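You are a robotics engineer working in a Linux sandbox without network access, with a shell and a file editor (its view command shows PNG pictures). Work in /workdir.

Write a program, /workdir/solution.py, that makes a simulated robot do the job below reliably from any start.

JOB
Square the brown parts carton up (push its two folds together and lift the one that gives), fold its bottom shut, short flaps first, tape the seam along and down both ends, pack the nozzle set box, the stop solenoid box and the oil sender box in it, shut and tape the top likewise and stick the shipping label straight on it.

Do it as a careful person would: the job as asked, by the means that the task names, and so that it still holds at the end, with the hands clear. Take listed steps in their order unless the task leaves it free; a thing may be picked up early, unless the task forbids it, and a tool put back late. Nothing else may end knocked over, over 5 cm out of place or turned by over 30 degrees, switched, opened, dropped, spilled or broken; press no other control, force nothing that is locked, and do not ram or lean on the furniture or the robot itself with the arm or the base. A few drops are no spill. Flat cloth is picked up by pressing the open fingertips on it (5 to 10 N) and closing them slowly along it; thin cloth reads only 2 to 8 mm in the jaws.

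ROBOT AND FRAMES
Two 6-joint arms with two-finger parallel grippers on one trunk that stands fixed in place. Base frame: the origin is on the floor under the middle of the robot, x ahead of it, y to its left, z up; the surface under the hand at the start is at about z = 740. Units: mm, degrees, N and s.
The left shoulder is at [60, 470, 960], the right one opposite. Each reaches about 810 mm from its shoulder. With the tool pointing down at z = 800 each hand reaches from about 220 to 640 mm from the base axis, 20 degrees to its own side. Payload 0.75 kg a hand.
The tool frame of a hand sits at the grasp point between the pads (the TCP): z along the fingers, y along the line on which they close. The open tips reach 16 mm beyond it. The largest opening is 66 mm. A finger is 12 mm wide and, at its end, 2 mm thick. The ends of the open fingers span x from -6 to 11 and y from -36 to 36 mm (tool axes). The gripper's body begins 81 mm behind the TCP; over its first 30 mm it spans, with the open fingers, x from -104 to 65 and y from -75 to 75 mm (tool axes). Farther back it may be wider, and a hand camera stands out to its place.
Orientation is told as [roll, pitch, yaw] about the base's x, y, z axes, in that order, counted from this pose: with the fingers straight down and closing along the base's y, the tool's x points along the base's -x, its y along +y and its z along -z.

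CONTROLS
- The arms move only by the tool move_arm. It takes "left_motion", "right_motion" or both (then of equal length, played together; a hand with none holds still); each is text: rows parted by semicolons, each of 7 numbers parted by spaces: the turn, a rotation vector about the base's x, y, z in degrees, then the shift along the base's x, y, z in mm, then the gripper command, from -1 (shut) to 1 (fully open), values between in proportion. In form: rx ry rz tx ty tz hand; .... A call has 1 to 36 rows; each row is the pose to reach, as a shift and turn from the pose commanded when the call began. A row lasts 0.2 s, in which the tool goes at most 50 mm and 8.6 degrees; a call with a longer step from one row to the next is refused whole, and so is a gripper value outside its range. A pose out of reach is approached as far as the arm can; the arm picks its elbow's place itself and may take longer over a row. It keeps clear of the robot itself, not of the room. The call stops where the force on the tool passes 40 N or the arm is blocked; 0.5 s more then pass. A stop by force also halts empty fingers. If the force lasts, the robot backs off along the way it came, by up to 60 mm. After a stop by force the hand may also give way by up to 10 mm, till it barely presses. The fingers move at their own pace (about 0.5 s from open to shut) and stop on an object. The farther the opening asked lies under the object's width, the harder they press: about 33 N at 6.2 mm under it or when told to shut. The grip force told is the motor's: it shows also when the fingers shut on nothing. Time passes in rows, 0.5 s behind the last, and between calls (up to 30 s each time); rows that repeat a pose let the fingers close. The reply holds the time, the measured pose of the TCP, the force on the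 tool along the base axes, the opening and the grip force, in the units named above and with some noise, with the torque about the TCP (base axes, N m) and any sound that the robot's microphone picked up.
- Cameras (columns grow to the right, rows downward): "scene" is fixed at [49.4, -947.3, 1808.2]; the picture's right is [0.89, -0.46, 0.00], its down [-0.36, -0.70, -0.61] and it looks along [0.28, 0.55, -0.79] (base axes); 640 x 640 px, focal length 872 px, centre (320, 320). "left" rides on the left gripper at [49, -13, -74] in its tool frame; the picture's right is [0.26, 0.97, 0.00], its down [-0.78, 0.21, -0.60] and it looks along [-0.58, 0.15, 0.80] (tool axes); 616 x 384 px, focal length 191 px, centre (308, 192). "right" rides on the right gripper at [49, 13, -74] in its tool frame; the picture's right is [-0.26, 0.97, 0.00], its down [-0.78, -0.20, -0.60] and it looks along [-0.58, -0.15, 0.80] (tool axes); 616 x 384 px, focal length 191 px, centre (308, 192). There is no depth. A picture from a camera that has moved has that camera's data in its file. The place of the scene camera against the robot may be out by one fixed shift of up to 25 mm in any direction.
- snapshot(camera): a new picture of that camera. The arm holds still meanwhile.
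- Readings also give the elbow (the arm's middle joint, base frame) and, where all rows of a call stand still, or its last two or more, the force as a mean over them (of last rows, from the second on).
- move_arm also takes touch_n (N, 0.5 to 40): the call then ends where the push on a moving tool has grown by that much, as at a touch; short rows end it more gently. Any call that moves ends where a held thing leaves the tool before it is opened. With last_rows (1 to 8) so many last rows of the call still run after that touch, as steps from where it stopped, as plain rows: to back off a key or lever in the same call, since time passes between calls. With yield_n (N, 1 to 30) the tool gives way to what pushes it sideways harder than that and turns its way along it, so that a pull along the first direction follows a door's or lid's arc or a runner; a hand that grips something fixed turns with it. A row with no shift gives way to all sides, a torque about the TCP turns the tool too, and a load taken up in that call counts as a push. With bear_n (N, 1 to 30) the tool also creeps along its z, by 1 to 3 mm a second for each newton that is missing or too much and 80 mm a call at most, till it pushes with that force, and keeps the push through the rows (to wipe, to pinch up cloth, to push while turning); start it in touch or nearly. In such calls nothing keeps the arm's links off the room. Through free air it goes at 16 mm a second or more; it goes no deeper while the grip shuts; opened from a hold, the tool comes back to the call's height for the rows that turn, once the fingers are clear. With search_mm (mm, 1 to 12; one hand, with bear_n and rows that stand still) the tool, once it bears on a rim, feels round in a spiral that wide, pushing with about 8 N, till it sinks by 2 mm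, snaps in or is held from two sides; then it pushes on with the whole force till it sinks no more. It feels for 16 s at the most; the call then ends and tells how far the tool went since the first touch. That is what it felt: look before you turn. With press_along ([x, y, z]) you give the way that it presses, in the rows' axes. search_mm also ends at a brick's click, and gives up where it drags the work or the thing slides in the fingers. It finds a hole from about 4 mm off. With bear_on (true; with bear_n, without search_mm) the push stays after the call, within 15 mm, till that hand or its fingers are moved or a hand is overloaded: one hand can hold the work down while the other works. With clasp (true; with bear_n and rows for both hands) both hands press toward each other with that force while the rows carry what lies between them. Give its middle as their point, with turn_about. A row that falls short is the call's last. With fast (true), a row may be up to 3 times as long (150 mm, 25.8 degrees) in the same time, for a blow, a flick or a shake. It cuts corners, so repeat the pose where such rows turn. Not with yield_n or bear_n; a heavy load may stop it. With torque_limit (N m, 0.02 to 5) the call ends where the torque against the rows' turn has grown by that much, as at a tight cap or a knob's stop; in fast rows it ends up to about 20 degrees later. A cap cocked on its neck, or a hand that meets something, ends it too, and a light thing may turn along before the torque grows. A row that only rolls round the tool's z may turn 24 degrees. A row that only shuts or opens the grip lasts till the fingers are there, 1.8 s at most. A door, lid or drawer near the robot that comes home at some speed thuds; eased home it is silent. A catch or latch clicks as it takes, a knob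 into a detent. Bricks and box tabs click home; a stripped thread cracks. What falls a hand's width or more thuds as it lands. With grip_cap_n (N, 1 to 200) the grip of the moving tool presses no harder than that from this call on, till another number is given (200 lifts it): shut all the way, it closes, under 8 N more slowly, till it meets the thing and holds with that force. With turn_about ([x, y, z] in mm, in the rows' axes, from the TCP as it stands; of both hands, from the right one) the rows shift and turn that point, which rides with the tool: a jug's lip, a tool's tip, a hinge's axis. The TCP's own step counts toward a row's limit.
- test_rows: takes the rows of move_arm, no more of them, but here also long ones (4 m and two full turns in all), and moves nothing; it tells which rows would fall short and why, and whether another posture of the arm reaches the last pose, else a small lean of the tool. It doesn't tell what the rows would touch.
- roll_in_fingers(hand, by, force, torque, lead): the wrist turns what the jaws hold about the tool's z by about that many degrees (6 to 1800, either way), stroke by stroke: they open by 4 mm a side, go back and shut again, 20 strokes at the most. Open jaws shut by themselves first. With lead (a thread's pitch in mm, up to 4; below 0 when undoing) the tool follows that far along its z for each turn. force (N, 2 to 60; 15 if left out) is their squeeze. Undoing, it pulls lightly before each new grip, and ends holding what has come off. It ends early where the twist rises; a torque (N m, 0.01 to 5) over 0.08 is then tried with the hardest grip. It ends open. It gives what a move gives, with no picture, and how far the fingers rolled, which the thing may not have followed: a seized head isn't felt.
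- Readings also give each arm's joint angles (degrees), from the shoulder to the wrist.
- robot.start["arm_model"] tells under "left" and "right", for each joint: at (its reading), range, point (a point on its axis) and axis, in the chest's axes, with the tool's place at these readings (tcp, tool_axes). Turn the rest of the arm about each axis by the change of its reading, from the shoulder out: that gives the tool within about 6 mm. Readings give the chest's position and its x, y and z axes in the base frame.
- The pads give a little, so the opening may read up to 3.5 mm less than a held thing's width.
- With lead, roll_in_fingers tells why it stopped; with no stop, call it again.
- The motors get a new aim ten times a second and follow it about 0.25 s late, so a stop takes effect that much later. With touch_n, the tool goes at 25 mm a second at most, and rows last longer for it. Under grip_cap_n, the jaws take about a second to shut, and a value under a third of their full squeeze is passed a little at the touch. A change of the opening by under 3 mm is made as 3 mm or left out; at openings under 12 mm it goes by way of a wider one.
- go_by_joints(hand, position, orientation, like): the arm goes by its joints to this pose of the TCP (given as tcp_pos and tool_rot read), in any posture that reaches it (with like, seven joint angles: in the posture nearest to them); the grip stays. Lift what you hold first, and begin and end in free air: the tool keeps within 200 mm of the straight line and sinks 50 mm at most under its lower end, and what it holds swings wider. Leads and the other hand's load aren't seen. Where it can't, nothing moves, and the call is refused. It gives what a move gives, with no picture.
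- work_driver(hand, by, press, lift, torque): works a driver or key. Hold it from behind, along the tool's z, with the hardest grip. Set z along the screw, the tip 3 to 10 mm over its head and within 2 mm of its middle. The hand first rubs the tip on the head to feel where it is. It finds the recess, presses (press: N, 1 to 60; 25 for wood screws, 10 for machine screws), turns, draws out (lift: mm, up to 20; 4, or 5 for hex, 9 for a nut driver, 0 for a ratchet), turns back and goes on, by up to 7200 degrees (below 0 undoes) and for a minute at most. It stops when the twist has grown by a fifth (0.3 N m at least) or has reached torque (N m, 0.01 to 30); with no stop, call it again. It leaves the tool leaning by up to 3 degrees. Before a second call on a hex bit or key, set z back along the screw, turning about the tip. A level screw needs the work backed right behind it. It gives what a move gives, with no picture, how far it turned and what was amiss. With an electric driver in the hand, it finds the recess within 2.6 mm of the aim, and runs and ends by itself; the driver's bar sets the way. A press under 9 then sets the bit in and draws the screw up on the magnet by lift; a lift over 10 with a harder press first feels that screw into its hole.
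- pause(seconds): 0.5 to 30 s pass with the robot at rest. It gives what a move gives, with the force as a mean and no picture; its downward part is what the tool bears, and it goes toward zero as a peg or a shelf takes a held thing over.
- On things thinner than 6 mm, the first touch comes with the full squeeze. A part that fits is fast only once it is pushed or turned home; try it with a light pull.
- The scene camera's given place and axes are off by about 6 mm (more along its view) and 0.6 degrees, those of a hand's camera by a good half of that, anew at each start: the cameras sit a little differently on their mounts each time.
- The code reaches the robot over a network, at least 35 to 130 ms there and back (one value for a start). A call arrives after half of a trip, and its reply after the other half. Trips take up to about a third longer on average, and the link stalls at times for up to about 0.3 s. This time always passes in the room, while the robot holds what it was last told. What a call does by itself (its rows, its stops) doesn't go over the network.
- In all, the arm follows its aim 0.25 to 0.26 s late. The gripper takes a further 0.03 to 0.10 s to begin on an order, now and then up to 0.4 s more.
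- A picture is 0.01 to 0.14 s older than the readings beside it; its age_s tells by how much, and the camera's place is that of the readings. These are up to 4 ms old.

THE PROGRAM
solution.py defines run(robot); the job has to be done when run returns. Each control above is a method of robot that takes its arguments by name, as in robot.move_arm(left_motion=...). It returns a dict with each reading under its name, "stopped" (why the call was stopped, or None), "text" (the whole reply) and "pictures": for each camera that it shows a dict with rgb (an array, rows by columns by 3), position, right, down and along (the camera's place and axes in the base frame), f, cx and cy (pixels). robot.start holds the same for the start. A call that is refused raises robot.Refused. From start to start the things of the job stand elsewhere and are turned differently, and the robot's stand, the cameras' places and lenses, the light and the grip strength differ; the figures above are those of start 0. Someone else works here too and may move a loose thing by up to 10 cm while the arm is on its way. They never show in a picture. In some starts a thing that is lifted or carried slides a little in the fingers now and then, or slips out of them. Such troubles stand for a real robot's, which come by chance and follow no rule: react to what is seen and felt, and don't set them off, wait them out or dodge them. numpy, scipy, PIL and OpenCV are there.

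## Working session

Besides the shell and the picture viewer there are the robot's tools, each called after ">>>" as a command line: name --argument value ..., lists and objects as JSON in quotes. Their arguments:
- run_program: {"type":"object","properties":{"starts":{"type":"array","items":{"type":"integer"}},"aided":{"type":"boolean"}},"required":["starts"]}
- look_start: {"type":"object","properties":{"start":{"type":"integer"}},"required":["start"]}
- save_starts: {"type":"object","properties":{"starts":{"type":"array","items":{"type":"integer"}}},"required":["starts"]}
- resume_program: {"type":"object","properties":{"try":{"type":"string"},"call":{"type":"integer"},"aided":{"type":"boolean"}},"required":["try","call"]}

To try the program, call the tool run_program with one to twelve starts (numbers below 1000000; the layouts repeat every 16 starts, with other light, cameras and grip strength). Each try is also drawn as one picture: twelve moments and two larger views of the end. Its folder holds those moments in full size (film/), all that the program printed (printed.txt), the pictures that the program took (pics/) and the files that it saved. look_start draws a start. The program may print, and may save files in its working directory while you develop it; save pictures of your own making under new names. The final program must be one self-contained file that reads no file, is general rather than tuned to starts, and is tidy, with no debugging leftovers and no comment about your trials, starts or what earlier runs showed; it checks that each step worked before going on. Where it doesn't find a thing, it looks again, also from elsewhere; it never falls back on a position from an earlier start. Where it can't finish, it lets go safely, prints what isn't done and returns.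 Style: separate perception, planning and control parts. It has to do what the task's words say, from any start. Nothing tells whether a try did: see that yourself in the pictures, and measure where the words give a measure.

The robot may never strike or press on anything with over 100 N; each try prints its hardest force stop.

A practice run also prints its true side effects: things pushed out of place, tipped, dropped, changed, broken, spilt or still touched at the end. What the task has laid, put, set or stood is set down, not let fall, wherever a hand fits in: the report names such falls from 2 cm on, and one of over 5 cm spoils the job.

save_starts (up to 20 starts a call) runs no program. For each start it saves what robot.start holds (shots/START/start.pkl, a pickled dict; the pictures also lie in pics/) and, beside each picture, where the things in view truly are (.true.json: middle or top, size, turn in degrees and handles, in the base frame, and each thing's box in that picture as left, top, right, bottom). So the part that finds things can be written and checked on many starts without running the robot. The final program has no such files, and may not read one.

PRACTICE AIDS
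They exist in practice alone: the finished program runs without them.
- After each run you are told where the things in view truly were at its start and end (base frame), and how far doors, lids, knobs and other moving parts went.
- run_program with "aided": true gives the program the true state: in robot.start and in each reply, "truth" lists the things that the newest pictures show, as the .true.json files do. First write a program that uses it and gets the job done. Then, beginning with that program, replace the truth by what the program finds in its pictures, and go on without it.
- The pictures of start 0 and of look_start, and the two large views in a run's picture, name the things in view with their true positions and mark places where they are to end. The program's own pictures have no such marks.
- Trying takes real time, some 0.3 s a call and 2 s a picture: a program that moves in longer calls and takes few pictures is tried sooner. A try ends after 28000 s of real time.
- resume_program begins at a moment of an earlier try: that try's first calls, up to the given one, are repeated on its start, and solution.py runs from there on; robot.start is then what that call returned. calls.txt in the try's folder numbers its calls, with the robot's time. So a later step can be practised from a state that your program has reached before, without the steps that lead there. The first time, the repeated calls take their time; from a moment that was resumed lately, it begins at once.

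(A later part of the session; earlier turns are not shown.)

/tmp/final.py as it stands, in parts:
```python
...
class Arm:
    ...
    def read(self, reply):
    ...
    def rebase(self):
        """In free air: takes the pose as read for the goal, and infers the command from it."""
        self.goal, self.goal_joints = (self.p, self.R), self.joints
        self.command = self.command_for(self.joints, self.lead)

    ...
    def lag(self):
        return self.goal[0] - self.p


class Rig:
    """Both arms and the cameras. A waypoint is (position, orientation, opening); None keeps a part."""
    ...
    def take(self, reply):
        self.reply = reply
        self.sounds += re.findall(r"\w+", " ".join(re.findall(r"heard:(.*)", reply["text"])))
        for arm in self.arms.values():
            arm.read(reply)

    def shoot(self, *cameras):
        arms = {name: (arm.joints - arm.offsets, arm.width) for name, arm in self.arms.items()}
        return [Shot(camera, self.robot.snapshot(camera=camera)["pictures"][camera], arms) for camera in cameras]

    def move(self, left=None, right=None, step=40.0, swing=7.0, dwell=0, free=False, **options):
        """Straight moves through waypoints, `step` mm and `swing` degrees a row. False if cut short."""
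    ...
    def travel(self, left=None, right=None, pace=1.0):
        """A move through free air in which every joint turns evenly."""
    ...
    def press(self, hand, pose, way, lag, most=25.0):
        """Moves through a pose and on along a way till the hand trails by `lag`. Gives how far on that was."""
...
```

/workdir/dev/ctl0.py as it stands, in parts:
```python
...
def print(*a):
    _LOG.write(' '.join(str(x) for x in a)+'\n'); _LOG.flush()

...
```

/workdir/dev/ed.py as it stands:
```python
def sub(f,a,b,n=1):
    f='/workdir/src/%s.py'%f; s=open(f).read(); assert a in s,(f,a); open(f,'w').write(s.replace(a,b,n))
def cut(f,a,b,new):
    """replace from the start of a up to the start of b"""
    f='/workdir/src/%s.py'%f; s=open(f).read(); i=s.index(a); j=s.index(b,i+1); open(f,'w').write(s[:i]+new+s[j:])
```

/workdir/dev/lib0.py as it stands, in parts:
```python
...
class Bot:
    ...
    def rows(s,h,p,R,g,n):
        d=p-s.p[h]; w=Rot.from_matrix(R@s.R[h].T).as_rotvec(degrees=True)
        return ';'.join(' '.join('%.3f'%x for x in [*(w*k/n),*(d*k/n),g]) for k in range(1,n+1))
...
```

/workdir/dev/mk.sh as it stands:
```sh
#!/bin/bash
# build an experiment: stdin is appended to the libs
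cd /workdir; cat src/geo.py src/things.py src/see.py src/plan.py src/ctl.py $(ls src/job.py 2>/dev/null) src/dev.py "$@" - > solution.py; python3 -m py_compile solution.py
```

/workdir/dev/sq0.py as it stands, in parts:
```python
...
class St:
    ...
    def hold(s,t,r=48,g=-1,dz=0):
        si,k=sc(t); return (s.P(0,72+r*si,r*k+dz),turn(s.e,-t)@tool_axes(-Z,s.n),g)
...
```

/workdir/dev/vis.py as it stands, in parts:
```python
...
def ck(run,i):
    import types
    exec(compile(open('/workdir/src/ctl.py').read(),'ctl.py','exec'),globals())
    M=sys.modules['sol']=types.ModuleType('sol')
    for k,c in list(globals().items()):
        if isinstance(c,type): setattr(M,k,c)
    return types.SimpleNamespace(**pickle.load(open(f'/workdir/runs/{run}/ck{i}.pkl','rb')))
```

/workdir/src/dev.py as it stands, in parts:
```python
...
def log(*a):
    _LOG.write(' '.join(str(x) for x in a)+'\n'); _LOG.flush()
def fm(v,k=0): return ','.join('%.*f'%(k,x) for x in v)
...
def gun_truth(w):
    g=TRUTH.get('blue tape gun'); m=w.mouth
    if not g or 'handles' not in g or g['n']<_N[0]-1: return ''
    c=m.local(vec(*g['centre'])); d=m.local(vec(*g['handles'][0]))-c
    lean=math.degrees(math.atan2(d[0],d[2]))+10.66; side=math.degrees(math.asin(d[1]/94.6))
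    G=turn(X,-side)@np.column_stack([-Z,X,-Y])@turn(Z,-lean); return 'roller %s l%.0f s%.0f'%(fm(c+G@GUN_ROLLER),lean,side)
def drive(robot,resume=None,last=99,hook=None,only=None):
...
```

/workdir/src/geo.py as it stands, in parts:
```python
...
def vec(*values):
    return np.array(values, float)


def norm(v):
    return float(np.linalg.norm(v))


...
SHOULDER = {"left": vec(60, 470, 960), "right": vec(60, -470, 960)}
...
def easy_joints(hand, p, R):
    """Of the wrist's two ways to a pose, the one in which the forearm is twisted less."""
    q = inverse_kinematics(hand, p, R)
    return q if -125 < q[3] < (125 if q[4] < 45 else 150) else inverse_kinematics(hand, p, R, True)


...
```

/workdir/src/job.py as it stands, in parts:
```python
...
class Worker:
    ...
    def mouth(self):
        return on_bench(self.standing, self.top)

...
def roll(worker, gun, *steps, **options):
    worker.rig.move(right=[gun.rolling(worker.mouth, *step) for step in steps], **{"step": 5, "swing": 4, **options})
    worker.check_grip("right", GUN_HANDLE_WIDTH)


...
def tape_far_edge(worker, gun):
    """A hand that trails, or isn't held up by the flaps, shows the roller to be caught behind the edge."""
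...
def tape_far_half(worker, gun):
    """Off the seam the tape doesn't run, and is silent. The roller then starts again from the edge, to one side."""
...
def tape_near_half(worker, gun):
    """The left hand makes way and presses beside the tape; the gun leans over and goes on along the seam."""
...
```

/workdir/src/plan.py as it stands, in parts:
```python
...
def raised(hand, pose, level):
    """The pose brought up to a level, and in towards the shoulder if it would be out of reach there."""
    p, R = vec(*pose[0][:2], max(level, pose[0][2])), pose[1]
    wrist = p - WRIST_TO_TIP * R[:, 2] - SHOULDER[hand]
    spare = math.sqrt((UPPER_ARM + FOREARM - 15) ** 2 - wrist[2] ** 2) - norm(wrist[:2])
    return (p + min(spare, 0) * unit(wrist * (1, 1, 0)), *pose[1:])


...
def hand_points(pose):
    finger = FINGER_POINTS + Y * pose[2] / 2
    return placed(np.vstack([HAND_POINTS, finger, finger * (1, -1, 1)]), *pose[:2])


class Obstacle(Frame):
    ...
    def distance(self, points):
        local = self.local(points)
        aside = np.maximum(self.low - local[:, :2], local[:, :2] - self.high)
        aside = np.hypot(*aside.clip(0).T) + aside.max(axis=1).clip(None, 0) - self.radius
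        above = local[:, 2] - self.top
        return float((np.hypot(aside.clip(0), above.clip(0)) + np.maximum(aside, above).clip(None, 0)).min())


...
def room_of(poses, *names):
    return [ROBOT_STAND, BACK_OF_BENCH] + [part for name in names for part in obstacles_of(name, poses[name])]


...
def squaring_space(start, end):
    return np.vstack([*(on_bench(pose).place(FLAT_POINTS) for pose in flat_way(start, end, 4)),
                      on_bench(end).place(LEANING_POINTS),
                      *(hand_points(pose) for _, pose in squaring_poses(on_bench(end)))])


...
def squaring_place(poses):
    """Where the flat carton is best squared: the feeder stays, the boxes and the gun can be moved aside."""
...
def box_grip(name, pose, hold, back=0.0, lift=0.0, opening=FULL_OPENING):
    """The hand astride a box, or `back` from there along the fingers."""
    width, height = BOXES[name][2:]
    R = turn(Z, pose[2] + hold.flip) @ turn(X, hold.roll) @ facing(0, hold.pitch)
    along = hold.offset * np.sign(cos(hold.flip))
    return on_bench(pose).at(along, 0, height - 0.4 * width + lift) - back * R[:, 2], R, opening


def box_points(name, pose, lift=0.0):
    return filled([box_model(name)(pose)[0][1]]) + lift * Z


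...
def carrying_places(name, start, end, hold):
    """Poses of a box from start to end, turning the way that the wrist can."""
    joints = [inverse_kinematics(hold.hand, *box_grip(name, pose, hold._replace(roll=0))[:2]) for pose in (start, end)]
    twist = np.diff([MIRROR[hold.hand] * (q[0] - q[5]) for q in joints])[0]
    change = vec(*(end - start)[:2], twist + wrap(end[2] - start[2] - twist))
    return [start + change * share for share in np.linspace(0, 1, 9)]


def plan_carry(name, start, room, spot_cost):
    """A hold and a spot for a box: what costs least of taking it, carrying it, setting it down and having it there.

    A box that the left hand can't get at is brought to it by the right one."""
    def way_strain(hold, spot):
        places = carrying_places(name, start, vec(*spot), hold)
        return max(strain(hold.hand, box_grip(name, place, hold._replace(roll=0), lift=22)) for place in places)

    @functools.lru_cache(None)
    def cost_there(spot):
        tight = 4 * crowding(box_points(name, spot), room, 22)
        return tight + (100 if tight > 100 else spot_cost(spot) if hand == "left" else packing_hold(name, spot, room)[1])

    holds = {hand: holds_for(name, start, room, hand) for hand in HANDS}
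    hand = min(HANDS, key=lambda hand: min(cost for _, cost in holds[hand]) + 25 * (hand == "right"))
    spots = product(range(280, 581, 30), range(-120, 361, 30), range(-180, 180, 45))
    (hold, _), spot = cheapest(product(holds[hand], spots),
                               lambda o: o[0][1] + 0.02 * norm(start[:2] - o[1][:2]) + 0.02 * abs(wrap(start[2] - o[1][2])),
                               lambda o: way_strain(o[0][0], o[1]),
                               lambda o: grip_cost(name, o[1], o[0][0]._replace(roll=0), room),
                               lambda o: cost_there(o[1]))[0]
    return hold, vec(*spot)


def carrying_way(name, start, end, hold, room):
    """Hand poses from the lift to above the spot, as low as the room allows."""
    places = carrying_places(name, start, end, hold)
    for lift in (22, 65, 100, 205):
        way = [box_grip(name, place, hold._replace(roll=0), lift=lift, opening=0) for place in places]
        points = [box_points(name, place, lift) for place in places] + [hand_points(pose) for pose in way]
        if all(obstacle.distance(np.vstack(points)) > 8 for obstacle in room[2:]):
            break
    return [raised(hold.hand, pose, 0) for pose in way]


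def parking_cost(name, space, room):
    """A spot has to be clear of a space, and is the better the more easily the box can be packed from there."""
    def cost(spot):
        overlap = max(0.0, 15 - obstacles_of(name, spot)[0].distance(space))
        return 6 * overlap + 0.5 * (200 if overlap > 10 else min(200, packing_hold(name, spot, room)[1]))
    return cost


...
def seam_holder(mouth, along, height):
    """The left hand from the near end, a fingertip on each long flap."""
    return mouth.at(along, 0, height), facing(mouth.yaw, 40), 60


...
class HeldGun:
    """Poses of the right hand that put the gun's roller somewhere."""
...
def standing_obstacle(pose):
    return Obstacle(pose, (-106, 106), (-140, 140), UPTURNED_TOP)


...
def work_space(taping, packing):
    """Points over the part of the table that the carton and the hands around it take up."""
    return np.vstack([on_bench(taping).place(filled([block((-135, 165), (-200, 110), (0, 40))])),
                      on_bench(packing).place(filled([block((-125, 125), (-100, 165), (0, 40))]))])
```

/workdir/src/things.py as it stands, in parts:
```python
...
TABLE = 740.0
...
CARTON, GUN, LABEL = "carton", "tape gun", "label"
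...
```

View /tmp/m.png

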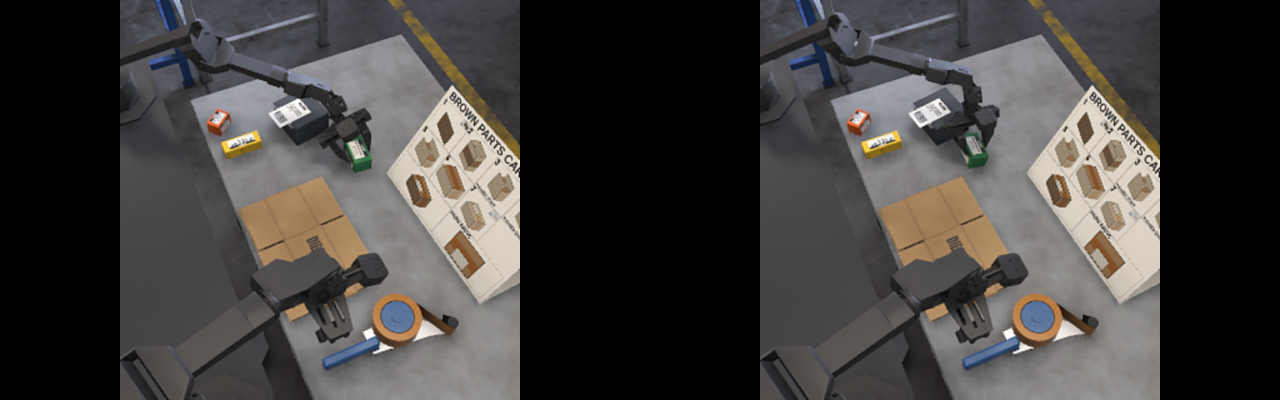

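```bash
cd /workdir; python3 - <<'EOF'
exec(open('/workdir/dev/ed.py').read())
cut('plan','def carrying_way(name','def parking_cost','''def carrying_way(name, start, end, hold, room):
    """Hand poses from the lift to above the spot, as low as the room allows."""
    places = carrying_places(name, start, end, hold)
    for lift in (22, 65, 100, 205):
        way = [box_grip(name, place, hold._replace(roll=0), lift=lift, opening=0) for place in places]
        points = [box_points(name, place, lift) for place in places] + [hand_points(pose) for pose in way]
        if all(obstacle.distance(np.vstack(points)) > 8 for obstacle in room[2:]):
            break
    return [raised(hold.hand, pose, 0) for pose in way]


''')
sub('plan','''    @functools.lru_cache(None)
    def cost_there(spot):''','''    def heaving(hold, spot):
        far = np.interp(norm(start[:2] - SHOULDER[hand][:2]), (640, 680), (0, 0.5))
        return far and far * (carrying_way(name, start, vec(*spot), hold, room)[0][0][2] - TABLE - 50).clip(0)

    @functools.lru_cache(None)
    def cost_there(spot):''')
sub('plan','''                               lambda o: cost_there(o[1]))[0]''','''                               lambda o: cost_there(o[1]),
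                               lambda o: heaving(o[0][0], o[1]))[0]''')
sub('plan','''    A box that the left hand can't get at is brought to it by the right one."""''','''    A box that the left hand can't get at is brought to it by the right one. An outstretched arm keeps it low."""''')
EOF
cat > /tmp/p.py <<'EOF'
exec(open('/workdir/dev/vis.py').read())
d=ck('166_start165',1); P=dict(d.poses); P['nozzle set box']=vec(338,239,1); n='stop solenoid box'
room=room_of(P,*(k for k in P if k!=n)); later=room_of(P,*(k for k in P if k not in (n,CARTON)))+[standing_obstacle(d.packing_place)]
space=np.vstack([squaring_space(P[CARTON], squaring_place(P)), work_space(d.taping_place, d.packing_place)])
t=time.time(); h,spot=plan_carry(n,P[n],room,parking_cost(n,space,later)); print(h,spot,time.time()-t)
for pose in carrying_way(n,P[n],spot,h,room): print(pose[0].round(),easy_joints('left',*pose[:2]).round())
print({h:a.offsets for h,a in ck('166_start163',14).rig.arms.items()})
EOF
python3 /tmp/p.py
dev/mk.sh <<'EOF'
def run(robot):
    def f(w):
        rig=w.rig; rig.take(robot.start); [a.rebase() for a in rig.arms.values()]; w.right.opening=0
        w.standing=vec(361,-70,-19,97,84,88,89); gun=HeldGun(vec(2,-4,7,-1,3,-2)); mouth=w.mouth
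        rig.travel(left=seam_holder(mouth, -30, 85))
        rig.move(left=seam_holder(mouth, -30, 50), free=True)
        rig.move(left=seam_holder(mouth, -30, 5), step=8)
        rig.press("left", seam_holder(mouth, -30, 0), -Z, 14)
        roll(w, gun, (140, 40, 10), (130, -40, 10), step=25, free=True)
        for s in ((100,-40),(92,-40),(86,-40),(80,-40),(74,-40),(74,-33),(74,-26),(74,-18),(78,-12)):
            n=len(rig.sounds); roll(w,gun,(*s,10)); rig.shoot('scene'); log(s,gun_truth(w),'lag',fm(w.right.lag()@mouth.R),rig.sounds[n:])
        tape_far_edge(w,gun); tape_far_half(w,gun)
        send=Rig.send
        def g(s,rows,o):
            try: return send(s,rows,o)
            finally:
                if 'right' in rows: log('n%d'%len(rows['right']),'read',fm(s.reply['right_joint angles']),'goal',fm(s.right.goal_joints))
        Rig.send=g
        tape_near_half(w,gun)
    drive(robot,resume=('166_start163',14),last=14,only=[f])
EOF
```

```text
Hold(hand='left', flip=194, pitch=30, roll=18, offset=17.0) [580.  90. 135.] 6.659154653549194
[582.  79. 787.] [ 29.  65.  37.  28.  65. -69.]
[592.  74. 787.] [ 29.  65.  37.  27.  61. -61.]
[600.  69. 787.] [ 30.  65.  37.  24.  58. -53.]
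[607.  65. 787.] [ 31.  64.  38.  21.  55. -44.]
[604.  67. 787.] [ 32.  60.  45.  18.  48. -36.]
[601.  70. 787.] [ 34.  58.  51.  14.  44. -26.]
[598.  72. 787.] [ 35.  56.  55.   8.  40. -15.]
[595.  75. 787.] [36. 54. 57.  2. 38. -3.]
[592.  78. 787.] [37. 54. 59. -5. 38. 10.]
{'left': array([-1.8, -0.4,  0.1,  5. ,  1.4, -3.9]), 'right': array([-0.1,  0.2, -0.1, -1.6,  2.1,  0.3])}
```

>>> resume_program --try "166_start163" --call 583 --aided true

```text
start 163: the program ran to its end; ended at 1014 s after 32 calls; force stops 0; side effects: pk carton front top is still touched; pk gun is still touched; picture: runs/169_start163/film.png
truly, at the start (base frame, mm): brown parts carton middle [437.0, -37.0, 742.0], turned -67.0 degrees; nozzle set box middle [332.0, 293.0, 756.0], turned 116.0 degrees; brown parts carton inside top [396.0, -55.0, 813.0], turned -67.0 degrees; stop solenoid box middle [436.0, 280.0, 762.0], turned -118.0 degrees; oil sender box middle [577.0, 84.0, 760.0], turned 177.0 degrees; shipping label middle [570.0, 246.0, 815.0], turned -113.0 degrees; brown parts carton left bottom flap middle [349.0, -43.0, 748.0], turned to 0.0 degrees (shut 90.0, open 0.0); brown parts carton front bottom flap middle [357.0, -72.0, 742.0], turned to 0.0 degrees (shut 90.0, open 0.0); brown parts carton back bottom flap middle [413.0, -200.0, 751.0], turned to 0.0 degrees (shut 90.0, open 0.0); brown parts carton left wall middle [425.0, -10.0, 748.0], turned to 2.0 degrees (shut 90.0, open 0.0); brown parts carton back wall middle [492.0, -166.0, 751.0], turned to 178.0 degrees (shut 90.0, open 0.0); brown parts carton left top flap middle [500.0, 23.0, 748.0], turned to 0.0 degrees (shut 90.0, open 0.0); brown parts carton front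 top flap middle [516.0, -3.0, 742.0], turned to 0.0 degrees (shut 90.0, open 0.0); label feeder middle [601.0, 233.0, 777.0], turned -113.0 degrees; brown parts carton back top flap middle [571.0, -131.0, 751.0], turned to 0.0 degrees (shut 90.0, open 0.0); blue tape gun middle [439.0, -383.0, 769.0], turned -1.0 degrees
truly, at the end (base frame, mm): brown parts carton middle [393.0, -3.0, 792.0], turned -20.0 degrees; nozzle set box middle [316.0, -38.0, 763.0], turned 69.0 degrees; brown parts carton inside top [368.0, -70.0, 748.0], turned -20.0 degrees; stop solenoid box middle [426.0, -91.0, 770.0], turned -108.0 degrees; oil sender box middle [363.0, -73.0, 763.0], turned -109.0 degrees; shipping label middle [570.0, 246.0, 815.0], turned -113.0 degrees; brown parts carton front top flap middle [380.0, -36.0, 843.0], turned to 90.3 degrees (shut 90.0, open 0.0); blue tape gun middle [217.0, -16.0, 973.0], turned -20.0 degrees; brown parts carton back top flap middle [358.0, -105.0, 843.0], turned to 90.3 degrees (shut 90.0, open 0.0); brown parts carton left top flap middle [307.0, -47.0, 839.0], turned to 90.0 degrees (shut 90.0, open 0.0); brown parts carton front bottom flap middle [380.0, -36.0, 742.0], turned to 90.0 degrees (shut 90.0, open 0.0); brown parts carton back wall middle [346.0, -139.0, 792.0], turned to 91.2 degrees (shut 90.0, open 0.0); brown parts carton back bottom flap middle [358.0, -105.0, 742.0], turned to 90.0 degrees (shut 90.0, open 0.0); brown parts carton left wall middle [274.0, -36.0, 792.0], turned to 88.8 degrees (shut 90.0, open 0.0); brown parts carton left bottom flap middle [307.0, -47.0, 745.0], turned to 89.7 degrees (shut 90.0, open 0.0); label feeder middle [601.0, 233.0, 777.0], turned -113.0 degrees
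truly, parts that move: brown parts carton left bottom flap turns from 90 (shut) to 0 (open) degrees: 0 at the start, 0 to 172 on the way, 89.7 at the end; brown parts carton front bottom flap turns from 90 (shut) to 0 (open) degrees: 0 at the start, -1.5 to 90.7 on the way, 90 at the end; brown parts carton back bottom flap turns from 90 (shut) to 0 (open) degrees: 0 at the start, -1.5 to 90.8 on the way, 90 at the end; brown parts carton left wall turns from 90 (shut) to 0 (open) degrees: 2 at the start, 2 to 135 on the way, 88.8 at the end; brown parts carton back wall turns from 90 (shut) to 0 (open) degrees: 178 at the start, 45 to 178 on the way, 91.2 at the end; brown parts carton left top flap turns from 90 (shut) to 0 (open) degrees: 0 at the start, 0 to 133.9 on the way, 90 at the end; brown parts carton front top flap turns from 90 (shut) to 0 (open) degrees: 0 at the start, -113.8 to 90.8 on the way, 90.3 at the end; brown parts carton back top flap turns from 90 (shut) to 0 (open) degrees: 0 at the start, -117.8 to 90.3 on the way, 90.3 at the end
```

```bash
cd /workdir; cat runs/169_start163/log.txt | grep -v SND | cut -c1-200
```

```text
== ck14 @486 t=963.8 f
#490 press l lag14 depth14 F19
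(100, -40) roller 122,-2,-47 l8 s-0 lag -9,4,2 ['rip']
(92, -40) roller 122,-2,-48 l6 s-0 lag -11,4,2 []
(86, -40) roller 121,-2,-51 l4 s-0 lag -11,4,3 []
(80, -40) roller 121,-1,-51 l2 s-1 lag -11,5,1 []
(74, -40) roller 122,-5,-52 l0 s-0 lag -13,6,0 []
(74, -33) roller 123,-2,-46 l-0 s-0 lag -12,5,1 []
(74, -26) roller 123,-2,-40 l-0 s-0 lag -12,5,2 []
(74, -18) roller 123,-2,-32 l-0 s-0 lag -12,5,2 ['rip']
(78, -12) roller 122,-2,-24 l1 s-0 lag -9,5,2 []
#514 press l lag14 depth14 F14
n11 read 49,-6,0,115,47,23,89 goal 49,-6,115,43,24,92
n4 read 70,-10,0,137,41,-22,84 goal 70,-9,137,38,-21,85
n6 read 80,5,0,120,84,-42,59 goal 79,5,120,84,-39,58
n33 read 96,11,0,114,96,-53,59 goal 96,12,115,95,-50,62
== ck15 @518 t=1013.9 END
```

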